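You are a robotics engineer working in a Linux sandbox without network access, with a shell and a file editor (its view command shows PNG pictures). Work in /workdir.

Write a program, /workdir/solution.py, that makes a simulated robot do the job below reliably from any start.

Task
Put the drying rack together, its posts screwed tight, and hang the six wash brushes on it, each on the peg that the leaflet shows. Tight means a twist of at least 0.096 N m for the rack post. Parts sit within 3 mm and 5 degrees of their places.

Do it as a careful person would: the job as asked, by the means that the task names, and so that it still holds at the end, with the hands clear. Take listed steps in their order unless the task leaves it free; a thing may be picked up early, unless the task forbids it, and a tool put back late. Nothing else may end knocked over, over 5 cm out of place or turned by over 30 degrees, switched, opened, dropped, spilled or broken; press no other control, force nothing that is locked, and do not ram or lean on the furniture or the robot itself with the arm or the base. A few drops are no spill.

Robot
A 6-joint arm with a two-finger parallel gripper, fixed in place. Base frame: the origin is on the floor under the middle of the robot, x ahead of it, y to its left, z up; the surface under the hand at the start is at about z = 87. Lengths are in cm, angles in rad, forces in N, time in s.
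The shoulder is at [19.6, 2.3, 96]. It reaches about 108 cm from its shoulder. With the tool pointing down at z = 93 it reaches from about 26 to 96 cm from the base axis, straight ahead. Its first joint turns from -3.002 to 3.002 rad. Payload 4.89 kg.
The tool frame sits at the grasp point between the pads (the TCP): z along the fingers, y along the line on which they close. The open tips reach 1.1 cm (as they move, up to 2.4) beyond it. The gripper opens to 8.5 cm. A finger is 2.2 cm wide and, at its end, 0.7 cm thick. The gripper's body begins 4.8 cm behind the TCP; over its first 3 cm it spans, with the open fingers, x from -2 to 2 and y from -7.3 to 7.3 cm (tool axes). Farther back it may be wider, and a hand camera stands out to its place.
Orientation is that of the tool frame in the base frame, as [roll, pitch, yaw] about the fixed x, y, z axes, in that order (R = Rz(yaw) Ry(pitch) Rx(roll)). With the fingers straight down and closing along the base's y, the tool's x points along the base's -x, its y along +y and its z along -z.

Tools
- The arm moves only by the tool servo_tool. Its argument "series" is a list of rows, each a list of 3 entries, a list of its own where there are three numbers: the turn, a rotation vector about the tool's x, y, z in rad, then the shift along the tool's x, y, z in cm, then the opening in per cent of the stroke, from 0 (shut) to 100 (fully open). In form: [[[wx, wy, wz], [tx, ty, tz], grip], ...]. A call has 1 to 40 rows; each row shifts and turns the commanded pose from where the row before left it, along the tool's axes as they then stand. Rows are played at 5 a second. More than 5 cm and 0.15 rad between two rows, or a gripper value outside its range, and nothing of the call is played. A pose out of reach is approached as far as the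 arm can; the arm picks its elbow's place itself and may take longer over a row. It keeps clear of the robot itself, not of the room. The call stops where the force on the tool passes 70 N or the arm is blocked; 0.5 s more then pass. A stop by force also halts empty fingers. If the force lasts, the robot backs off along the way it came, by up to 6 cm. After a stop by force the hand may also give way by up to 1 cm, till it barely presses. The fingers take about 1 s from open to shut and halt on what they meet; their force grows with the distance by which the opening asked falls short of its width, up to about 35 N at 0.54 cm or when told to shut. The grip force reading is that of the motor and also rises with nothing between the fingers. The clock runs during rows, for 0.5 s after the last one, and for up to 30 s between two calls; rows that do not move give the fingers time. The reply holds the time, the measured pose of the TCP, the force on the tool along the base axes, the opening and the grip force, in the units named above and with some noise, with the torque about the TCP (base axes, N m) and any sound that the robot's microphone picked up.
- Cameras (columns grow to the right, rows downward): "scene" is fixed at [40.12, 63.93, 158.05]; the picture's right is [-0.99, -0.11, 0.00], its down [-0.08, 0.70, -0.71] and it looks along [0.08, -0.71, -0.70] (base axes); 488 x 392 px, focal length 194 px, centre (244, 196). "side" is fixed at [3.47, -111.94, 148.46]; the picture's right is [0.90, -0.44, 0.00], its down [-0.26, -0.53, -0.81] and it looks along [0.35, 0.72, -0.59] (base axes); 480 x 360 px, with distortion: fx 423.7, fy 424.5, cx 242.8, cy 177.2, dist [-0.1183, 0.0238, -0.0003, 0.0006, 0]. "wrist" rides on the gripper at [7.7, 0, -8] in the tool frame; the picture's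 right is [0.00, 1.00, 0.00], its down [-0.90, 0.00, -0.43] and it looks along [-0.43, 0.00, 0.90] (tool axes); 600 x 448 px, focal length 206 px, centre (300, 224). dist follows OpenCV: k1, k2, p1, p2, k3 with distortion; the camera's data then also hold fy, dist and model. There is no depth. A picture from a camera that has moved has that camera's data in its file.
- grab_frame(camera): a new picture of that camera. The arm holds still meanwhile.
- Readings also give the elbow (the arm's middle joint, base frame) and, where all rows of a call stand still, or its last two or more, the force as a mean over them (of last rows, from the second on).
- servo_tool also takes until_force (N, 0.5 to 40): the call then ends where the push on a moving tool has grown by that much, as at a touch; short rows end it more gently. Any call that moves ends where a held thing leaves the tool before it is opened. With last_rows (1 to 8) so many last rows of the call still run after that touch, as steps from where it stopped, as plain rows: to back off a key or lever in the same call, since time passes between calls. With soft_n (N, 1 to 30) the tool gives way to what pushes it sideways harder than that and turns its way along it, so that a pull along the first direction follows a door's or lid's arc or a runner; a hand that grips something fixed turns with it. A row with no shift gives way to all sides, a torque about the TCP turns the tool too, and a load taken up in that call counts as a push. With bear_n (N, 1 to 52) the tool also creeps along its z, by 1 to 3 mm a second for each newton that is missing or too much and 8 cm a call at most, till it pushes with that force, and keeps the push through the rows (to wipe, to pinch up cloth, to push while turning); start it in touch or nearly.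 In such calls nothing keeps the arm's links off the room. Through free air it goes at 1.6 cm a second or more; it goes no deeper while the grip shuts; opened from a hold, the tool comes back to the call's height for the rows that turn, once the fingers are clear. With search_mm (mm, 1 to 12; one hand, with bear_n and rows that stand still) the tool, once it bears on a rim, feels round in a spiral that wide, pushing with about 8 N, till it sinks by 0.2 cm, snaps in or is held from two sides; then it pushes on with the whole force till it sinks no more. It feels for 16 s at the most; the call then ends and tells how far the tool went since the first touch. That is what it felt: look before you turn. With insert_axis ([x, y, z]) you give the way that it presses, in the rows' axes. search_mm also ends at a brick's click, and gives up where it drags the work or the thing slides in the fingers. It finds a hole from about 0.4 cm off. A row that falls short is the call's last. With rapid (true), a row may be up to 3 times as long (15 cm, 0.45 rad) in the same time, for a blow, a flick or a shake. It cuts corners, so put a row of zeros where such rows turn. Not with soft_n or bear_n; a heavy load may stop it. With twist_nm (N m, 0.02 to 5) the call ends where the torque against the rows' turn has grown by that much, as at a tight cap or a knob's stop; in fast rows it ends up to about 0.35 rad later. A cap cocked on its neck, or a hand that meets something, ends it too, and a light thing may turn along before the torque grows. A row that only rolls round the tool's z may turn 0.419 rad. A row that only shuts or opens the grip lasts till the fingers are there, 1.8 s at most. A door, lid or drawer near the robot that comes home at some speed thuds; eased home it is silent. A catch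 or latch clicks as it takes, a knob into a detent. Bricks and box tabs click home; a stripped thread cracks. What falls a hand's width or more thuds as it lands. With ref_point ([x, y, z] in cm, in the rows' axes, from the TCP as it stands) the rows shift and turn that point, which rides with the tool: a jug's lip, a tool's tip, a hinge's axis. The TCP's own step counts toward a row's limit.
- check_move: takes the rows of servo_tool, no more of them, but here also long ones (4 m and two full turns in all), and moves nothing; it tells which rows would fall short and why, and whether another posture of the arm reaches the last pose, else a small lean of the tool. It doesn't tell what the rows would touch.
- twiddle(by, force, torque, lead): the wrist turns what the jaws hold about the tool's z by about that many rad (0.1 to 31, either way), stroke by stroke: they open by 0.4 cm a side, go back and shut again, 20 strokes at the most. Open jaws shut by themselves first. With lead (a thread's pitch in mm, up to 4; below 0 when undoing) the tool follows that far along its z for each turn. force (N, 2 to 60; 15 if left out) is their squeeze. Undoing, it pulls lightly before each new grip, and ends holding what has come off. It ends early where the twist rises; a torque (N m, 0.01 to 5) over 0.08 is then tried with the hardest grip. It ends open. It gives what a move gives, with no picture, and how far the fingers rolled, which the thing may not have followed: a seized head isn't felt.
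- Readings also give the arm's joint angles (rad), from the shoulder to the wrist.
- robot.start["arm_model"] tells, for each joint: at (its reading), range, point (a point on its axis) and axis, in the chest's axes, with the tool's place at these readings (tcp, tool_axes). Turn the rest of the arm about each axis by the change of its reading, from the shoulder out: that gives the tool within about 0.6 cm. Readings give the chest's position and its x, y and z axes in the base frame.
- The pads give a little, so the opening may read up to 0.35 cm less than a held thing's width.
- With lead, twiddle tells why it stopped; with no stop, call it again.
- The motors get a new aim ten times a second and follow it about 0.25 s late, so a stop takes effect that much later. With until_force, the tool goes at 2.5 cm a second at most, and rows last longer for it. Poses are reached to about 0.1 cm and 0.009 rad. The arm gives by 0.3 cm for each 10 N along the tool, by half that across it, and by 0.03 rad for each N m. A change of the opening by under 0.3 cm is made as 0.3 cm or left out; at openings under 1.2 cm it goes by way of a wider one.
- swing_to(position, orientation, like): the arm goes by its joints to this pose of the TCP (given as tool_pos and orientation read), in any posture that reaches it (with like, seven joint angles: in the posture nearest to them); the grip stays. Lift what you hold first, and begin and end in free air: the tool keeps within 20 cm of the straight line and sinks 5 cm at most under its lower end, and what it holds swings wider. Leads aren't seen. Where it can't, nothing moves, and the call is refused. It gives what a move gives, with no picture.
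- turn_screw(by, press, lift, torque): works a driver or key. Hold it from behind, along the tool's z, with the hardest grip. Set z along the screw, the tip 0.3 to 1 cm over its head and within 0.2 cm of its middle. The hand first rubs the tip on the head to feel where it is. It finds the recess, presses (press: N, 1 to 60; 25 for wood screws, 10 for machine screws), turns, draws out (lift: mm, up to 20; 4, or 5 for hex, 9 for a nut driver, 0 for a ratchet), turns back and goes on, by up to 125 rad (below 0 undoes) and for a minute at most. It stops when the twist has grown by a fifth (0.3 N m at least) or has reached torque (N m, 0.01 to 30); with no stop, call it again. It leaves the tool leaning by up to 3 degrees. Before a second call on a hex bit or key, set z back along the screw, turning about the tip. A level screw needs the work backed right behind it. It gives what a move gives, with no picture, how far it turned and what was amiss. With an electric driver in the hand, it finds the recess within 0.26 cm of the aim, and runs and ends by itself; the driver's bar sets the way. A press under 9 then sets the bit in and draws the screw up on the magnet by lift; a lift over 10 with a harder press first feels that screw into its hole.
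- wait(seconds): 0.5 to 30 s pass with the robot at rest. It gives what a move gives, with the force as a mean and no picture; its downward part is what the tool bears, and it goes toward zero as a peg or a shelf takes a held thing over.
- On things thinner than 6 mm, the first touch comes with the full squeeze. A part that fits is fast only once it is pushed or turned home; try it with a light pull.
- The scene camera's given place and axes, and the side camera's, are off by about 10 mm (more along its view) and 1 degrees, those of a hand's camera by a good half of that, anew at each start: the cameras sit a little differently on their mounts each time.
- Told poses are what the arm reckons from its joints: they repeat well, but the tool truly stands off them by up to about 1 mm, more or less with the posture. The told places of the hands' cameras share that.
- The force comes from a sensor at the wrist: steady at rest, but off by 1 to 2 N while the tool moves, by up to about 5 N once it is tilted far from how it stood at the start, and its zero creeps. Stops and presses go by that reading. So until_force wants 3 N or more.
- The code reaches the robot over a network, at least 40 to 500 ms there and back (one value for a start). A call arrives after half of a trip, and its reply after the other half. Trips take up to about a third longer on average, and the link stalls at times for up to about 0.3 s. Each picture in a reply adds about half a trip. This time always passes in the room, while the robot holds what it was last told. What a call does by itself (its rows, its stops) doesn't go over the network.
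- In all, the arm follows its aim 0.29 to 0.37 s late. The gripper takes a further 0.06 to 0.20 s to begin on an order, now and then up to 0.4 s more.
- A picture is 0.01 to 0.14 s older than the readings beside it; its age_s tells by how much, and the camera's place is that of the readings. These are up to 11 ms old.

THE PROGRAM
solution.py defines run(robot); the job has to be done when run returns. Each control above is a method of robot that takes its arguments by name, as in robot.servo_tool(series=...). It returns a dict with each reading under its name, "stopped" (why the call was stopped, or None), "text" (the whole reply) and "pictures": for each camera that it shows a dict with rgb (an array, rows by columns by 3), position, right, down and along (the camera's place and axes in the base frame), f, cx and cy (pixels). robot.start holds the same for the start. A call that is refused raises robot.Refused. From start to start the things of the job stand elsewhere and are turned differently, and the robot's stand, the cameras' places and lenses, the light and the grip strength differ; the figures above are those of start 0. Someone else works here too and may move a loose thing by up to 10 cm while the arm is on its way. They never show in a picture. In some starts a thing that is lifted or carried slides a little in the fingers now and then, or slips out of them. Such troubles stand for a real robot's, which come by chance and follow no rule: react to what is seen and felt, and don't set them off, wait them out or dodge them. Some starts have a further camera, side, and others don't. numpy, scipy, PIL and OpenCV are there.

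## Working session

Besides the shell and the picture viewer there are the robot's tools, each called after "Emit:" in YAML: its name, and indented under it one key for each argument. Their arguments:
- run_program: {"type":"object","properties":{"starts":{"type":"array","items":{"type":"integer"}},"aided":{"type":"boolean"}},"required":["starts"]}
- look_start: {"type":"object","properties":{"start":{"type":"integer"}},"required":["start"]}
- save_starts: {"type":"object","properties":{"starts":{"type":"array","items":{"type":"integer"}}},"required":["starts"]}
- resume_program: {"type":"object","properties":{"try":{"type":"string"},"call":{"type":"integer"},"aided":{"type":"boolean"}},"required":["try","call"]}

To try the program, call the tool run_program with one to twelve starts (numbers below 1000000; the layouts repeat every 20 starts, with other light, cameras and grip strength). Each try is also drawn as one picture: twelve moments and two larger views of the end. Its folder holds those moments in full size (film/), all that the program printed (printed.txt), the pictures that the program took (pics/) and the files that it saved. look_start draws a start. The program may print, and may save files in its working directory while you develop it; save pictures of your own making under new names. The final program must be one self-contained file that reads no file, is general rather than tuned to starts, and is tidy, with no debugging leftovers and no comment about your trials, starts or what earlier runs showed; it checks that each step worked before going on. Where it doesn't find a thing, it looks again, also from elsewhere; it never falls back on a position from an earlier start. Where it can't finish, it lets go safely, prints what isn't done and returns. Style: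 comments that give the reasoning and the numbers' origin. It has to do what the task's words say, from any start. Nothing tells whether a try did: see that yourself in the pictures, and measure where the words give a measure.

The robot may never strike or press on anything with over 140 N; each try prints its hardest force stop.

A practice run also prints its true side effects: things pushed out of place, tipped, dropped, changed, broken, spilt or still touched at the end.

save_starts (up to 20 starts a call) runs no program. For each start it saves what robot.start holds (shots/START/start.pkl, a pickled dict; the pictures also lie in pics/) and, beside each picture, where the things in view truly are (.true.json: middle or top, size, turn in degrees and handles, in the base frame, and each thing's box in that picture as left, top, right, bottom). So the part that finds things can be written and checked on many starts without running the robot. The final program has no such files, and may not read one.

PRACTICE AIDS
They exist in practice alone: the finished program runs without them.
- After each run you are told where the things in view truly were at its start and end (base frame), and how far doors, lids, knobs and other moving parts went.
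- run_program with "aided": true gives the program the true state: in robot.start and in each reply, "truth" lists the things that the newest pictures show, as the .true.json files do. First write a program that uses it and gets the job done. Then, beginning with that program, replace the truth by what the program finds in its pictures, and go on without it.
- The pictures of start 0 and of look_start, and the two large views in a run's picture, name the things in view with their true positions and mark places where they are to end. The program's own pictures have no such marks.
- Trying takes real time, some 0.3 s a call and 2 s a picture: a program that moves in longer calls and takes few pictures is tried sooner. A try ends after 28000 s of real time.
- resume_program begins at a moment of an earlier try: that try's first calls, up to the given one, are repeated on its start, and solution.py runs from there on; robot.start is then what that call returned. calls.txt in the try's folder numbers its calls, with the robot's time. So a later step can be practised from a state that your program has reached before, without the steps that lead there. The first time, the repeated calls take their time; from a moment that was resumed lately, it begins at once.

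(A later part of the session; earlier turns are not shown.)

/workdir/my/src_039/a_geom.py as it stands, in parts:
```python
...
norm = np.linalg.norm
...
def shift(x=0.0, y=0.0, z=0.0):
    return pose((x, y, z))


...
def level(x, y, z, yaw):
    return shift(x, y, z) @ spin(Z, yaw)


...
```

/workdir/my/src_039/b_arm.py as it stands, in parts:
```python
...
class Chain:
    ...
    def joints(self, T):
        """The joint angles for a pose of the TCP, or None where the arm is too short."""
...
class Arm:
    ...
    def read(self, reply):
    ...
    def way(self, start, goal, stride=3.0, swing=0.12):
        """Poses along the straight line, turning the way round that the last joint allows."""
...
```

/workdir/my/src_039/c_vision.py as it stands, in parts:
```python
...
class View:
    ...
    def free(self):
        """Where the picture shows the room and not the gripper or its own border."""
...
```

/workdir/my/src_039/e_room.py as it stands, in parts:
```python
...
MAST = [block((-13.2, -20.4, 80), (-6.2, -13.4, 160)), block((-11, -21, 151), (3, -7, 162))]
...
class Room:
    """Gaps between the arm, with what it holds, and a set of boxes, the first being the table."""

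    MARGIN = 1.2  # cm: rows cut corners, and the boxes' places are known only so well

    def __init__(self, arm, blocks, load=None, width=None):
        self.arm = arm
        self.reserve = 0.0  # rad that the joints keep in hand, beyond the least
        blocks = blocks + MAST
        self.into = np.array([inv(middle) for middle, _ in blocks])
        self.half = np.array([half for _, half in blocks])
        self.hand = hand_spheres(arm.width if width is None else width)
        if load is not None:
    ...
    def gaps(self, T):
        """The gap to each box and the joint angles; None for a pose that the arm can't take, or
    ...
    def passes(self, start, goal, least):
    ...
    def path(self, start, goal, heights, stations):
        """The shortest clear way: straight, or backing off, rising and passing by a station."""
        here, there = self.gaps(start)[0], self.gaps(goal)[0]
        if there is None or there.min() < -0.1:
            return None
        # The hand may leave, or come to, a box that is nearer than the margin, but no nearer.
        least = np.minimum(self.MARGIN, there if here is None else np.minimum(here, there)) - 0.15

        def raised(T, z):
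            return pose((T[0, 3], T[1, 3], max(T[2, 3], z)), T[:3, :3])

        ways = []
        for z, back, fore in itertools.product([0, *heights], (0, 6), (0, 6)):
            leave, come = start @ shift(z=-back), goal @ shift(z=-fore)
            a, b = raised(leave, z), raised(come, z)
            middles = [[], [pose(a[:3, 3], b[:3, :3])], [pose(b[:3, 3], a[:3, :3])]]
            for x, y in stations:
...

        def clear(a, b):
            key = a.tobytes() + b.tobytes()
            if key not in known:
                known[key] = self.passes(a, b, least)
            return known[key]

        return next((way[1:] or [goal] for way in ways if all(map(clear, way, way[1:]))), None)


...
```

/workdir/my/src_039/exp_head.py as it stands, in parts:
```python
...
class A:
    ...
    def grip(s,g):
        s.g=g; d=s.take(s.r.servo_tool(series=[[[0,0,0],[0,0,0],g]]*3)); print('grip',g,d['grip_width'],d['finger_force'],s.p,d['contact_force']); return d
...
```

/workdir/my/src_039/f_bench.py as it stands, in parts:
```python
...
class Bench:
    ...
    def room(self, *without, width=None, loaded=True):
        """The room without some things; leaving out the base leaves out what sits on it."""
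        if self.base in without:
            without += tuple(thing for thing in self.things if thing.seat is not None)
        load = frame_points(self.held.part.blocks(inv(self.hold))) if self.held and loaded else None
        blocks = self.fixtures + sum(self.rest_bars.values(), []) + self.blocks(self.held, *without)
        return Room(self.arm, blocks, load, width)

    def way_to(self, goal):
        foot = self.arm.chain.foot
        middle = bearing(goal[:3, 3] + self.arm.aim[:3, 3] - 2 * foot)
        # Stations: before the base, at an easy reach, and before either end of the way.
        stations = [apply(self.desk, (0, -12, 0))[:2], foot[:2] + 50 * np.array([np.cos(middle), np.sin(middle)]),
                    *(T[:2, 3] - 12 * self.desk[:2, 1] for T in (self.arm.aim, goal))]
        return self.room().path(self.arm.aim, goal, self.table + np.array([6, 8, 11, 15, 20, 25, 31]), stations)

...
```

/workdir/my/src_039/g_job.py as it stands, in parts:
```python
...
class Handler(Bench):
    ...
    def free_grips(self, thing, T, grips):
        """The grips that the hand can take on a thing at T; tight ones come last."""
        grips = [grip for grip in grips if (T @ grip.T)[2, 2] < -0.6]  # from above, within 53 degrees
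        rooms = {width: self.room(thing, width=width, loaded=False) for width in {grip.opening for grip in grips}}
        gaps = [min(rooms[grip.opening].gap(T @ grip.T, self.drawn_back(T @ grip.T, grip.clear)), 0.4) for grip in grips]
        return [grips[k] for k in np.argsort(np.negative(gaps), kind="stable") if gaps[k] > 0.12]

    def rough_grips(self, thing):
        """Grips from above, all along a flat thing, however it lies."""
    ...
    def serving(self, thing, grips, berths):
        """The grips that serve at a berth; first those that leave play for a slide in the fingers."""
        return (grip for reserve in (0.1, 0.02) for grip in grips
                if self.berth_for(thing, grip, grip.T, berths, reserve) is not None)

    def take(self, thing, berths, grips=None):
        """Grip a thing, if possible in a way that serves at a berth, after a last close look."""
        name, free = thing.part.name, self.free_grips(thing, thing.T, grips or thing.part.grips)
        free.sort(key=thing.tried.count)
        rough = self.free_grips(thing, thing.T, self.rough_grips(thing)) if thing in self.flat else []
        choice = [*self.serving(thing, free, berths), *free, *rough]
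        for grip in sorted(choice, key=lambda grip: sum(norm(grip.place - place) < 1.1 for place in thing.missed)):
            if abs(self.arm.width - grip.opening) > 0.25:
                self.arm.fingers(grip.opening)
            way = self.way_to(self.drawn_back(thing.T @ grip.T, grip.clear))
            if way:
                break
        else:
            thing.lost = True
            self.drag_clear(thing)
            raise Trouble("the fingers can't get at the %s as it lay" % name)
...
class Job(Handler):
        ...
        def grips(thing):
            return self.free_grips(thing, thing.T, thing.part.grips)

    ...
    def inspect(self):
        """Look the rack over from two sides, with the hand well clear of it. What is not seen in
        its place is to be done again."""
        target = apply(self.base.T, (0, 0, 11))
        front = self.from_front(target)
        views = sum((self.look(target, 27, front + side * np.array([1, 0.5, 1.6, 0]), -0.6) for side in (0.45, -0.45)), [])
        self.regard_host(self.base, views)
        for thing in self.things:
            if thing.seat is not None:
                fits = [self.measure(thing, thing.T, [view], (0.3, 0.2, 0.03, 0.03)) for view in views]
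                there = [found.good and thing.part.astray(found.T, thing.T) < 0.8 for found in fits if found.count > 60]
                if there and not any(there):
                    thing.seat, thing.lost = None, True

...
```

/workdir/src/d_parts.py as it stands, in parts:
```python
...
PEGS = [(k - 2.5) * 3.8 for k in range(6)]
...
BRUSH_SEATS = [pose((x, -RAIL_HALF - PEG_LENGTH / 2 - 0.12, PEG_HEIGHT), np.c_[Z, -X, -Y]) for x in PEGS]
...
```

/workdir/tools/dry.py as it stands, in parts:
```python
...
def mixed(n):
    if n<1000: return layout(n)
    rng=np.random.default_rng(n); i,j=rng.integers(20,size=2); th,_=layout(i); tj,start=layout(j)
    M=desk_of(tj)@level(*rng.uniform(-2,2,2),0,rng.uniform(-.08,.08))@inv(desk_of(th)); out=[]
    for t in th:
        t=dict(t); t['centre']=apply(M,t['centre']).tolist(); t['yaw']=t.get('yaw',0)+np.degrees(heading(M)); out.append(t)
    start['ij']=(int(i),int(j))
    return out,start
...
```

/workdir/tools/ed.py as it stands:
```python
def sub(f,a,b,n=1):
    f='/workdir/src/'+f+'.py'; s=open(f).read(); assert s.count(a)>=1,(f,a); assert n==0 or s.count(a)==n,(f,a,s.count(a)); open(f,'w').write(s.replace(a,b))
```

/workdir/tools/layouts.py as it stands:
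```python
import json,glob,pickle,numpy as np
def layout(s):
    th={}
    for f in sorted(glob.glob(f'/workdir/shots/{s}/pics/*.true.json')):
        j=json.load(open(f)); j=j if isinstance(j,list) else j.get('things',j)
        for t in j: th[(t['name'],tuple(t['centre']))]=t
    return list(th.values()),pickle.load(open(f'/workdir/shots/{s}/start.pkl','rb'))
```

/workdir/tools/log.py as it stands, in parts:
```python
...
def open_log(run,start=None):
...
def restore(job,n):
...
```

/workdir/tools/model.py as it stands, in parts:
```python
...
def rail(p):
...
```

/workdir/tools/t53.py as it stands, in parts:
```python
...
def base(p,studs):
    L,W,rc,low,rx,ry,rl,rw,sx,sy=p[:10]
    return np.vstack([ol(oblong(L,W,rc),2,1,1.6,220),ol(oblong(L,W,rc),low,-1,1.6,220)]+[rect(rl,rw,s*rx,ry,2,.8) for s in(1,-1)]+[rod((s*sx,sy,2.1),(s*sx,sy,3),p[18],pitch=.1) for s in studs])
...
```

View /workdir/runs/040_start317/film.png

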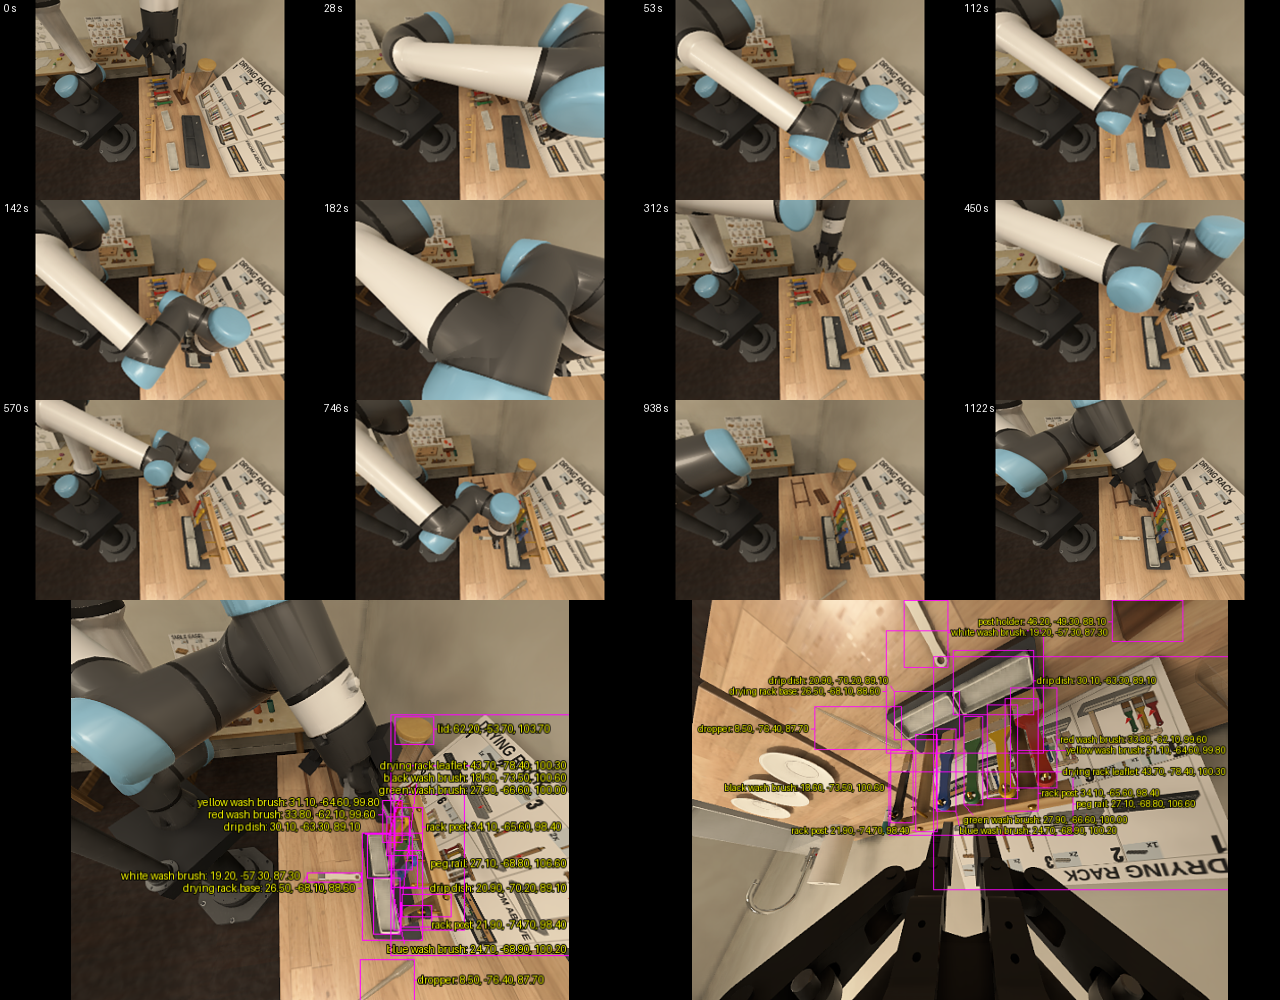

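```bash
cd /workdir/tools && cat > t70.py <<'E'
from log import *
np.set_printoptions(precision=2,suppress=True,linewidth=200)
job=open_log('040_start317')
n=[i for i,g in enumerate(job.G) if g['call']==207][0]
v=restore(job,n); b=job.brushes[4]
for g in b.part.grips:
    if norm((b.T@g.T)[:3,3]-(39.23,-42.68,90.74))<.25 and abs((b.T@g.T)[2,2]-v.hand[2,2])<.01: print(b.part.grips.index(g)); grip=g
job.held=b; job.hold=grip.T; job.arm.width=1.37
via=job.base.T@level(PEGS[4]/2,-7,3,np.pi/2)@job.hold; job.arm.T=job.arm.aim=via
goal=job.rail.T@shift(0,-3.6,0)@BRUSH_SEATS[4]@job.hold; room=job.room()
print(via[:3,3],goal[:3,3],room.gaps(via)[1],room.gaps(goal)[1],job.arm.chain.low,job.arm.chain.high)
print(job.way_to(goal) is not None)
for a,c in ((via,goal),(raised(via,12),goal@shift(z=-6))):
  for T in job.arm.way(a,c,stride=3,swing=.2):
    g,q=room.gaps(T); print(job.arm.chain.joints(T),None if g is None else (g.min().round(1),g.argmin()))
  print()
E
python3 t70.py
```

```text
22
23
[ 18.75 -62.44  92.21] [ 18.33 -66.54 104.26] [-1.58  0.43  1.63  2.06  1.57 -0.65] [-1.9   0.7   1.96  4.25  2.55  0.02] [-2.97 -1.66  0.03 -1.15 -2.97 -3.05] [2.97 1.95 2.86 4.76 2.97 3.05]
False
[-1.62  0.36  1.74  2.25  1.66 -0.6 ] (np.float64(2.0), np.int64(0))
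[-1.65  0.31  1.85  2.46  1.75 -0.54] (np.float64(1.6), np.int64(0))
[-1.69  0.29  1.95  2.67  1.84 -0.48] (np.float64(1.2), np.int64(0))
[-1.72  0.28  2.04  2.89  1.94 -0.43] (np.float64(1.1), np.int64(0))
[-1.76  0.31  2.1   3.12  2.03 -0.37] (np.float64(1.3), np.int64(0))
[-1.79  0.35  2.14  3.35  2.13 -0.31] (np.float64(1.7), np.int64(0))
[-1.82  0.42  2.16  3.58  2.22 -0.24] (np.float64(1.8), np.int64(32))
[-1.84  0.49  2.14  3.79  2.3  -0.18] (np.float64(1.2), np.int64(32))
[-1.87  0.57  2.1   3.97  2.39 -0.11] (np.float64(0.6), np.int64(32))
[-1.89  0.64  2.04  4.13  2.47 -0.04] (np.float64(0.5), np.int64(32))
[-1.9   0.7   1.96  4.25  2.55  0.02] (np.float64(1.1), np.int64(32))

[-1.62  0.25  1.58  1.97  1.66 -0.6 ] (np.float64(5.2), np.int64(28))
[-1.66  0.19  1.72  2.18  1.76 -0.55] (np.float64(5.2), np.int64(32))
[-1.71  0.15  1.85  2.4   1.85 -0.5 ] (np.float64(4.4), np.int64(32))
[-1.75  0.12  1.97  2.62  1.95 -0.44] (np.float64(3.3), np.int64(32))
[-1.79  0.13  2.07  2.86  2.04 -0.39] (np.float64(2.4), np.int64(32))
[-1.83  0.16  2.15  3.1   2.14 -0.34] (np.float64(1.6), np.int64(32))
[-1.87  0.22  2.21  3.35  2.23 -0.28] (np.float64(0.6), np.int64(32))
[-1.91  0.31  2.24  3.6   2.33 -0.22] (np.float64(-0.3), np.int64(32))
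[-1.94  0.4   2.24  3.83  2.42 -0.16] (np.float64(-1.1), np.int64(32))
[-1.97  0.5   2.21  4.03  2.5  -0.09] (np.float64(-1.8), np.int64(32))
[-2.    0.58  2.16  4.2   2.59 -0.03] (np.float64(-2.5), np.int64(32))
[-2.02  0.65  2.09  4.34  2.67  0.03] (np.float64(-2.4), np.int64(32))
```

```bash
cd /workdir/tools && python3 - <<'E'
from ed import sub
sub('e_room','''    MARGIN = 1.2  # cm: rows cut corners, and the boxes' places are known only so well
''','''    MARGINS = (1.2, 0.55)  # cm, wished for and least: rows cut corners, and places are known only so well
''')
sub('e_room','''        # The hand may leave, or come to, a box that is nearer than the margin, but no nearer.
        least = np.minimum(self.MARGIN, there if here is None else np.minimum(here, there)) - 0.15
''','''        # The hand may leave, or come to, a box that is nearer than the margin, but no nearer.
        nearest = there if here is None else np.minimum(here, there)
        nearest[-len(MAST):] = np.minimum(nearest[-len(MAST):], 0.15)  # its boxes include a margin
''')
sub('e_room','''        def clear(a, b):
            key = a.tobytes() + b.tobytes()
            if key not in known:
                known[key] = self.passes(a, b, least)
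            return known[key]

        return next((way[1:] or [goal] for way in ways if all(map(clear, way, way[1:]))), None)
''','''        def clear(a, b, margin):
            key = a.tobytes(), b.tobytes(), margin
            if key not in known:
                known[key] = self.passes(a, b, np.minimum(nearest, margin) - 0.15)
            return known[key]

        return next((way[1:] or [goal] for margin in self.MARGINS for way in ways
                     if all(clear(a, b, margin) for a, b in zip(way, way[1:]))), None)
''')
sub('g_job','''        free.sort(key=thing.tried.count)
        rough = self.free_grips(thing, thing.T, self.rough_grips(thing)) if thing in self.flat else []
        choice = [*self.serving(thing, free, berths), *free, *rough]
''','''        rough = self.free_grips(thing, thing.T, self.rough_grips(thing)) if thing in self.flat else []
        choice = [grip for kind in (self.serving(thing, free, berths), free, rough)
                  for grip in sorted(kind, key=thing.tried.count)]
''')
sub('g_job','''        its place is to be done again."""
''','''        its place is to be done again. The brushes hide the posts, but the rail vouches for those."""
''')
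sub('g_job','''            if thing.seat is not None:
                fits = [self.measure''','''            if thing.seat is not None and not (thing in self.posts and self.rail.seat is not None):
                fits = [self.measure''')
s=open('dry.py').read()
s=s.replace("i,j=rng.integers(20,size=2);","i,j=rng.integers(20,size=2); j=(9,12,17,17)[n%4] if 2000<=n<3000 else j;")
open('dry.py','w').write(s)
E
python3 t70.py | sed -n 3,4p; cat > drysum.sh <<'E'
#!/bin/bash
# only the dry runs with something to report
timeout ${T:-570} python3 /workdir/tools/dry.py "$@" > /workdir/my/dry_b.txt 2>&1
echo "done: $(grep -c rows /workdir/my/dry_b.txt)"
grep -B1 "^   \|Error" /workdir/my/dry_b.txt | grep -v '^--' | sed 's/ bad  near *$//; s/cal8 //; s/ [a-z ]*:g[0-9] / /g; s/ [a-z ]*:g21//g' | cut -c1-260
grep "near \[\|bad {" /workdir/my/dry_b.txt | sed 's/ rows.* bad/ bad/' | cut -c1-150
E
chmod +x drysum.sh; ./drysum.sh $(seq 2000 2069)
```

```text
[ 18.75 -62.44  92.21] [ 18.33 -66.54 104.26] [-1.58  0.43  1.63  2.06  1.57 -0.65] [-1.9   0.7   1.96  4.25  2.55  0.02] [-2.97 -1.66  0.03 -1.15 -2.97 -3.05] [2.97 1.95 2.86 4.76 2.97 3.05]
True
done: 50
(16, 17)2002 rows 1425 cpu 30 short -6.5 base->[ 0. -0.] -0.00 blac:g15
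   black brush: the black brush has to be taken another way x1
(15, 17)2003 rows 2244 cpu 71 short -5.8 whit:g23 blac:g23 blac:g23 blac:g23 blac:g23 blac:g23 blac:g23 blac:g23 blac:g23 blac:g23
   black brush: no clear way leads to [ 15. -71. 104.] x30; Not in place: black brush. x1
(3, 17)2006 rows 1454 cpu 7 short -8.2 whit:g5 blac:g15
   white brush: the white brush has to be taken another way x1; black brush: the black brush has to be taken another way x1
(7, 17)2007 rows 1497 cpu 7 short -8.4 blac:g15 bad  near ['lid 0.9 black brush']
   white brush: the white brush has to be taken another way x1; black brush: the black brush has to be taken another way x1
(7, 17)2014 rows 1496 cpu 6 short -7.9 blac:g15 bad  near ['lid 1.0 black brush']
   white brush: the white brush has to be taken another way x1; black brush: the black brush has to be taken another way x1
(6, 17)2019 rows 1409 cpu 6 short -7.7 blac:g15
   black brush: the black brush has to be taken another way x1
(9, 17)2023 rows 1311 cpu 6 short -9.4 blac:g17 blac:g15
   black brush: the black brush has to be taken another way x1
(7, 9)2032 rows 1346 cpu 8 short -8.2 yell:g4 bad  near ['lid 1.0 black brush']
   yellow brush: no clear way leads to [ 34. -55. 103.] x3
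(9, 17)2034 rows 1295 cpu 6 short -6.4 blac:g17 blac:g5
   black brush: the black brush has to be taken another way x1
(6, 17)2035 rows 1345 cpu 6 short -6.7 blac:g17 blac:g15
   black brush: the black brush has to be taken another way x1
(8, 17)2043 rows 1341 cpu 7 short -8.2 blac:g15
   black brush: the black brush has to be taken another way x1
(5, 17)2046 rows 1539 cpu 16 short -8.2 base->[ 0.  -0.5] -0.00 gree:g4 blac:g1
   green brush: no clear way leads to [ 26. -60. 103.] x3
(4, 9)2000 bad  near ['lid 1.7 left post']
(7, 17)2007 bad  near ['lid 0.9 black brush']
(7, 17)2014 bad  near ['lid 1.0 black brush']
(4, 9)2016 bad  near ['lid 1.7 left post']
(4, 9)2024 bad  near ['lid 2.0 left post']
(17, 17)2026 bad  near ['lid 0.9 black brush']
(12, 17)2027 bad  near ['lid 1.3 black brush']
(7, 9)2032 bad  near ['lid 1.0 black brush']
(17, 17)2039 bad  near ['lid 0.9 black brush']
```

```bash
cd /workdir && ls && wc -l src/*.py && cat build.sh dev.sh && ls runs | tail -8
```

```text
build.sh
dev.sh
my
pics
runs
shots
solution.py
src
start0
tools
    86 src/a_geom.py
   179 src/b_arm.py
    84 src/c_search.py
   392 src/c_vision.py
   173 src/d_parts.py
   128 src/e_room.py
    35 src/exp_head.py
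   396 src/f_bench.py
   534 src/g_job.py
    65 src/x_dev.py
    16 src/x_exp.py
    18 src/y1.py
    33 src/y10.py
    18 src/y11.py
     7 src/y12.py
     7 src/y13.py
    33 src/y14.py
    26 src/y2.py
    25 src/y3.py
    27 src/y4.py
    22 src/y5.py
    29 src/y6.py
    19 src/y7.py
    11 src/y8.py
     5 src/y9.py
     1 src/z_arg.py
    14 src/z_res.py
  2383 total
#!/bin/bash
cd /workdir; (for n in "$@"; do cat src/$n.py; done) > solution.py; python3 -c "import ast;ast.parse(open('solution.py').read())"
#!/bin/bash
cd /workdir; ./build.sh a_geom b_arm c_vision c_search d_parts e_room f_bench g_job x_dev "$@"
039_start312
039_start313
040_start314
040_start315
040_start316
040_start317
040_start318
040_start319
```

```bash
cd /workdir && cat src/a_geom.py src/b_arm.py
```

```text
import copy
import itertools

import cv2
import numpy as np
from scipy.linalg import eigh
from scipy.ndimage import gaussian_filter1d, gaussian_gradient_magnitude, maximum_filter, maximum_filter1d
from scipy.optimize import least_squares
from scipy.spatial.transform import Rotation

# ---------------------------------------------------------------------------------------------
# Poses: 4 x 4 matrices, cm and rad.
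# ---------------------------------------------------------------------------------------------
X, Y, Z = np.eye(3)
inv = np.linalg.inv
norm = np.linalg.norm


def pose(place=(0, 0, 0), turn=None):
    T = np.eye(4)
    T[:3, 3] = place
    if turn is not None:
        T[:3, :3] = turn
    return T


def shift(x=0.0, y=0.0, z=0.0):
    return pose((x, y, z))


def spin(axis, angle):
    return pose(turn=Rotation.from_rotvec(np.multiply(axis, angle)).as_matrix())


def nudge(step):
    """The small move given as three shifts and a rotation vector."""
    return pose(step[:3], Rotation.from_rotvec(step[3:]).as_matrix())


def step_between(A, B):
    """The step, in A's axes, for which A @ nudge(step) is B."""
    D = inv(A) @ B
    return np.r_[D[:3, 3], Rotation.from_matrix(D[:3, :3]).as_rotvec()]


def apply(T, points):
    return np.asarray(points, float) @ T[:3, :3].T + T[:3, 3]


def unit(v):
    return v / np.maximum(norm(v, axis=-1, keepdims=True), 1e-9)


def wrap(angle):
    return (angle + np.pi) % (2 * np.pi) - np.pi


def heading(T):
    return np.arctan2(T[1, 0], T[0, 0])


def level(x, y, z, yaw):
    return shift(x, y, z) @ spin(Z, yaw)


def bearing(v):
    return np.arctan2(v[1], v[0])


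def apart(A, B):
    return norm(A[:3, 3] - B[:3, 3])


def lean(T):
    """The angle between a pose's z and the vertical."""
    return np.arccos(np.clip(T[2, 2], -1, 1))


def block(low, high, T=np.eye(4)):
    """A box between two corners in T's axes, as its middle's pose and its half sizes."""
    low, high = np.array(low, float), np.array(high, float)
    return T @ pose((low + high) / 2), (high - low) / 2


# Fingers straight down, with the camera on the side of the x axis.
DOWN = spin(X, np.pi)


# ---------------------------------------------------------------------------------------------
# The arm: kinematics, and moves given as poses in the base frame.
# ---------------------------------------------------------------------------------------------
class Trouble(Exception):
    """A step did not go as it should; the message says what was seen or felt."""


class Missing(Trouble):
    """A thing was looked for all over the desk, and not found."""


class Chain:
    """The six joints, in the posture that the arm starts in: elbow up, wrist not flipped."""

    def __init__(self, start):
        model = start["arm_model"]
        point = np.array(model["point"], float) + start["chest position"]
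        axis = np.array(model["axis"], float)
        across = axis[1]

        def in_plane(v):
            return norm(v - across * (v @ across))

        wrist = point[5] + axis[5] * ((point[6] - point[5]) @ axis[5])
        self.foot = point[0]
        self.upper, self.fore = in_plane(point[3] - point[1]), in_plane(point[4] - point[3])
        self.shoulder_side = (point[1] - point[0]) @ across
        self.elbow_side = (point[3] - point[0]) @ across
        self.wrist_side = (wrist - point[0]) @ across
        self.wrist_link = in_plane(wrist - point[4])
        self.hand = norm(np.array(model["tcp"]) + start["chest position"] - wrist)
        self.low, self.high = np.array(model["range"], float)[[0, 1, 3, 4, 5, 6]].T

    def joints(self, T):
        """The joint angles for a pose of the TCP, or None where the arm is too short."""
        z = T[:3, 2]
        wrist = T[:3, 3] - self.hand * z - self.foot
        radius = np.hypot(wrist[0], wrist[1])
        if radius < self.wrist_side + 1:
            return None
        q1 = np.arctan2(wrist[1], wrist[0]) - np.arcsin(self.wrist_side / radius)
        out, across = self._plane(q1)
        q5 = np.arccos(np.clip(-z @ across, -1, 1))
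        link = unit(np.cross(z, across))
        ahead, up = (wrist - self.wrist_link * link) @ out, (wrist - self.wrist_link * link)[2]
        bend = (ahead ** 2 + up ** 2 - self.upper ** 2 - self.fore ** 2) / (2 * self.upper * self.fore)
        if abs(bend) > 1:
            return None
        q3 = np.arccos(bend)
        q2 = np.arctan2(ahead, up) - np.arctan2(self.fore * np.sin(q3), self.upper + self.fore * bend)
        q4 = q2 + q3 - np.arctan2(-link[2], link @ out)
        q6 = np.arctan2(np.cross(-link, T[:3, 0]) @ z, -link @ T[:3, 0])
        return np.array([q1, q2, q3, q4, q5, q6])

    def spare(self, q):
        """How far the joint nearest to its limit is from it."""
        return -1.0 if q is None else min((q - self.low).min(), (self.high - q).min())

    def radius(self, z):
        """How far from the foot the tool gets pointing down at height z, with the elbow bent by 0.4 rad."""
        stretch = np.cos(0.4 / 2) * (self.upper + self.fore)
        return np.hypot(np.sqrt(stretch ** 2 - (z + self.hand - self.foot[2]) ** 2) + self.wrist_link, self.wrist_side)

    def turn(self, q):
        """The tool's axes at these joint angles."""
        out, across = self._plane(q[0])
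        pitch = q[1] + q[2] - q[3]
        link = np.cos(pitch) * out - np.sin(pitch) * Z
        z = np.sin(q[4]) * np.cross(across, link) - np.cos(q[4]) * across
        x = -np.cos(q[5]) * link - np.sin(q[5]) * np.cross(z, link)
        return np.c_[x, np.cross(z, x), z]

    def spheres(self, T, q):
        """Rows of x, y, z and radius that cover the forearm and the wrist."""
        out, across = self._plane(q[0])
        wrist = T[:3, 3] - self.hand * T[:3, 2]
        middle = wrist - self.wrist_link * unit(np.cross(T[:3, 2], across))
        fore_end = middle - (self.wrist_side - self.elbow_side) * across
        elbow = self.foot + self.upper * (np.sin(q[1]) * out + np.cos(q[1]) * Z) + self.elbow_side * across
        links = ((wrist, middle, 3), (middle, fore_end, 4), (fore_end, elbow, 9))
        centres = np.vstack([np.linspace(a, b, count) for a, b, count in links])
        return np.c_[centres, np.full(len(centres), 5.8)]

    @staticmethod
    def _plane(q1):
        return np.array([np.cos(q1), np.sin(q1), 0]), np.array([-np.sin(q1), np.cos(q1), 0])


STROKE = 8.5  # cm between the open fingers


class Arm:
    """Keeps the readings and the commanded pose, from which the rows of each call go on."""

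    def __init__(self, robot):
        self.robot = robot
        self.chain = Chain(robot.start)
        self.read(robot.start)
        self.aim = self.T.copy()
        self.opening = min(100 * self.width / STROKE, 100.0)

    def read(self, reply):
        self.reply = reply
        self.T = pose(reply["tool_pos"], Rotation.from_euler("xyz", reply["orientation"]).as_matrix())
        self.force = np.array(reply["contact_force"], float)
        self.width = float(reply["grip_width"])
        self.stopped = reply.get("stopped") or ""
        self.emptied = "left the tool" in self.stopped
        return reply

    def adopt(self, reply):
        """Take the readings of a call that moved the commanded pose by itself."""
        self.read(reply)
        self.aim = self.T.copy()
        return reply

    def play(self, poses, settle=1, **options):
        """Go through these poses, one a row. True unless the call was stopped."""
        rows = []
        for T in list(poses) + [poses[-1] if len(poses) else self.aim] * settle:
            step = step_between(self.aim, T)
            rows.append([step[3:].tolist(), step[:3].tolist(), self.opening])
            self.aim = T
        for first in range(0, len(rows), 40):
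            self.read(self.robot.servo_tool(series=rows[first:first + 40], **options))
            if self.stopped:
                self.aim = self.T.copy()
                if self.emptied:
                    raise Trouble("it slipped out of the fingers")
                return False
        return True

    def way(self, start, goal, stride=3.0, swing=0.12):
        """Poses along the straight line, turning the way round that the last joint allows."""
        a, b = self.chain.joints(start), self.chain.joints(goal)
        step = step_between(start, goal)
        if a is None or b is None or (norm(step[3:]) < 0.3 and abs(b[5] - a[5]) < np.pi):
            def turn(s):
                return (start @ nudge(step * s))[:3, :3]
        else:
            def turn(s):
                return self.chain.turn(a + (b - a) * s)
        fine = Rotation.from_matrix([turn(s) for s in np.linspace(0, 1, 13)])
        angle = 12 * (fine[:-1].inv() * fine[1:]).magnitude().max()
        count = int(np.ceil(max(apart(start, goal) / stride, angle / swing, 1)))
        return [pose(start[:3, 3] + (goal[:3, 3] - start[:3, 3]) * s, turn(s))
                for s in np.arange(1, count) / count] + [goal]

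    def route(self, goals, **pace):
        poses = [self.aim]
        for goal in goals:
            poses += self.way(poses[-1], goal, **pace)
        return poses[1:]

    def go(self, *goals, **pace):
        """A move through free air. If it meets something, the hand goes a little way back."""
        poses = [self.aim] + self.route(goals, **pace)
        if not self.play(poses[1:]) or apart(self.T, goals[-1]) > 0.6:
            why = self.stopped or "it fell %.1f cm short" % apart(self.T, goals[-1])
            self.aim = self.T.copy()
            if norm(self.force) > 20 or "force" in why:
                came = poses[:1 + int(np.argmin([norm(step_between(self.T, T) * (1, 1, 1, 20, 20, 20)) for T in poses]))]
                self.play(self.route(came[-2:][::-1], stride=1.0))
            raise Trouble("the arm did not get through: %s" % why.split(";")[0])
        # The arm stands within half a step (0.05 cm, 0.0045 rad) of its aim. Any more is sag or
        # drift, which the next move is to make good.
        gap, turn = self.T[:3, 3] - self.aim[:3, 3], step_between(self.aim, self.T)[3:]
        self.aim = pose(gap - np.clip(gap, -0.06, 0.06)) @ self.aim @ spin(turn - np.clip(turn, -0.006, 0.006), 1)

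    def feel(self, goal, force, stride=0.3):
        """A slow move that ends at a touch. True if it touched."""
        return not self.play(self.route([goal], stride=stride, swing=0.03), until_force=force)

    def fingers(self, width):
        self.opening = float(np.clip(100 * width / STROKE, 0, 100))
        self.play([], settle=2)
        return self.width
```

```bash
cd /workdir && cat src/e_room.py
```

```text
# ---------------------------------------------------------------------------------------------
# Keeping clear: the arm is a set of spheres, what stands about is a set of boxes.
# ---------------------------------------------------------------------------------------------
# The robot's own camera mast and its head, triangulated in pictures of the scene camera. The
# mast is 4 cm thick, and the arm refuses to come within 1.5 cm of it.
MAST = [block((-13.2, -20.4, 80), (-6.2, -13.4, 160)), block((-11, -21, 151), (3, -7, 162))]
PAST_MAST = -1.78  # rad: with the first joint over this, the elbow passes beside the mast


def hand_spheres(width):
    """Rows of x, y, z and radius, in the tool's axes: fingers, links, body and camera."""
    half, tip = width / 2, tip_reach(width)
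    finger = [(x, half + 0.4, tip - back, 0.42) for x in (-0.75, 0, 0.75) for back in (0.38, 1.2)]
    finger += [(x, half + 0.65, tip - 1.45, 0.6) for x in (-0.4, 0.4)]  # the rib on its back
    finger += [(0, half + 1.0, tip - 2.6, 1.2), (0, half + 1.5, tip - 4.5, 1.8),
               (0, half / 2 + 3.0, -4.6, 2.2), (0, 4.3, -7.0, 2.5)]
    body = [(0, 0, -7.6, 3.0), (0, 0, -11.0, 4.2), (0, 0, -15.0, 4.2), (0, 0, -19.0, 4.5),
            (8.3, 0, -9.3, 2.9), (5.0, 0, -11.5, 2.2)]
    return np.vstack([finger, np.multiply(finger, (1, -1, 1, 1)), body])


def frame_points(blocks):
    """Spheres of no size over the boxes' edges and faces: they stand for a part that moves."""
    points = np.vstack([apply(middle, box(*[np.linspace(-h, h, 2 + int(2 * h / 1.7)) for h in half]))
                        for middle, half in blocks])
    return np.c_[points, np.zeros(len(points))]


class Room:
    """Gaps between the arm, with what it holds, and a set of boxes, the first being the table."""

    MARGINS = (1.2, 0.55)  # cm, wished for and least: rows cut corners, and places are known only so well

    def __init__(self, arm, blocks, load=None, width=None):
        self.arm = arm
        self.reserve = 0.0  # rad that the joints keep in hand, beyond the least
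        blocks = blocks + MAST
        self.into = np.array([inv(middle) for middle, _ in blocks])
        self.half = np.array([half for _, half in blocks])
        self.hand = hand_spheres(arm.width if width is None else width)
        if load is not None:
            self.hand = np.vstack([self.hand, load])

    def distances(self, spheres):
        """The gap from each box to the nearest of these spheres."""
        out = np.abs(spheres[:, :3] @ self.into[:, :3, :3].transpose(0, 2, 1)
                     + self.into[:, None, :3, 3]) - self.half[:, None]
        return (norm(np.maximum(out, 0), axis=2) + np.minimum(out.max(2), 0) - spheres[:, 3]).min(1)

    def grounded(self, T, z):
        """The pose moved up or down till the lowest point of the hand and its load is at height z."""
        return shift(z=z - (apply(T, self.hand[:, :3])[:, 2] - self.hand[:, 3]).min()) @ T

    def gaps(self, T):
        """The gap to each box and the joint angles; None for a pose that the arm can't take, or
        only with its elbow or its wrist all but straight."""
        q = self.arm.chain.joints(T)
        if q is None or min(self.arm.chain.spare(q) - 0.03, q[2] - 0.28, abs(np.sin(q[4])) - 0.15) < self.reserve:
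            return None, None
        hand = np.c_[apply(T, self.hand[:, :3]), self.hand[:, 3]]
        return self.distances(np.vstack([hand, self.arm.chain.spheres(T, q)])), q

    def gap(self, *poses):
        """The least gap at these poses; far below zero if one of them is out of reach. The table
        is known to within 0.1 cm, so any gap to it counts as ample."""
        least = np.inf
        for T in poses:
            gaps = self.gaps(T)[0]
            if gaps is None or gaps[0] < 0:
                return -100.0
            least = min(least, gaps[1:].min())
        return least

    def passes(self, start, goal, least):
        last = self.arm.chain.joints(start)
        for T in self.arm.way(start, goal, stride=1.2, swing=0.08):
            gaps, q = self.gaps(T)
            if gaps is None or (gaps < least).any() or (last is not None and np.abs(q - last).max() > 0.5):
                return False
            last = q
        return True

    def path(self, start, goal, heights, stations):
        """The shortest clear way: straight, or backing off, rising and passing by a station."""
        here, there = self.gaps(start)[0], self.gaps(goal)[0]
        if there is None or there.min() < -0.1:
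            return None
        # The hand may leave, or come to, a box that is nearer than the margin, but no nearer.
        nearest = there if here is None else np.minimum(here, there)
        nearest[-len(MAST):] = np.minimum(nearest[-len(MAST):], 0.15)  # its boxes include a margin

        def raised(T, z):
            return pose((T[0, 3], T[1, 3], max(T[2, 3], z)), T[:3, :3])

        ways = []
        for z, back, fore in itertools.product([0, *heights], (0, 6), (0, 6)):
            leave, come = start @ shift(z=-back), goal @ shift(z=-fore)
            a, b = raised(leave, z), raised(come, z)
            middles = [[], [pose(a[:3, 3], b[:3, :3])], [pose(b[:3, 3], a[:3, :3])]]
            for x, y in stations:
                spot = (x, y, max(a[2, 3], b[2, 3]))
                middles.append([pose(spot, a[:3, :3]), pose(spot, b[:3, :3])])
            ways += [[start, leave, a, *middle, b, come, goal] for middle in middles]
        ways = [[start] + [b for a, b in zip(way, way[1:]) if not np.allclose(a, b)] for way in ways]
        ways.sort(key=lambda way: sum(apart(a, b) + 2.0 for a, b in zip(way, way[1:])))
        known = {}

        def clear(a, b, margin):
            key = a.tobytes(), b.tobytes(), margin
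            if key not in known:
                known[key] = self.passes(a, b, np.minimum(nearest, margin) - 0.15)
            return known[key]

        return next((way[1:] or [goal] for margin in self.MARGINS for way in ways
                     if all(clear(a, b, margin) for a, b in zip(way, way[1:]))), None)


def hand_turn(side, tilt=0.0):
    """Fingers down with the camera toward the heading `side`, then tipped toward the camera."""
    return spin(Z, side) @ spin(Y, -tilt) @ DOWN


def gaze(mount, target, turn, distance):
    """The tool's pose that shows the target 15 degrees over the picture's middle, off the fingers."""
    sight = apply(mount, distance * np.array([0, -np.sin(0.26), np.cos(0.26)]))
    return pose(np.asarray(target) - turn[:3, :3] @ sight, turn[:3, :3])
```

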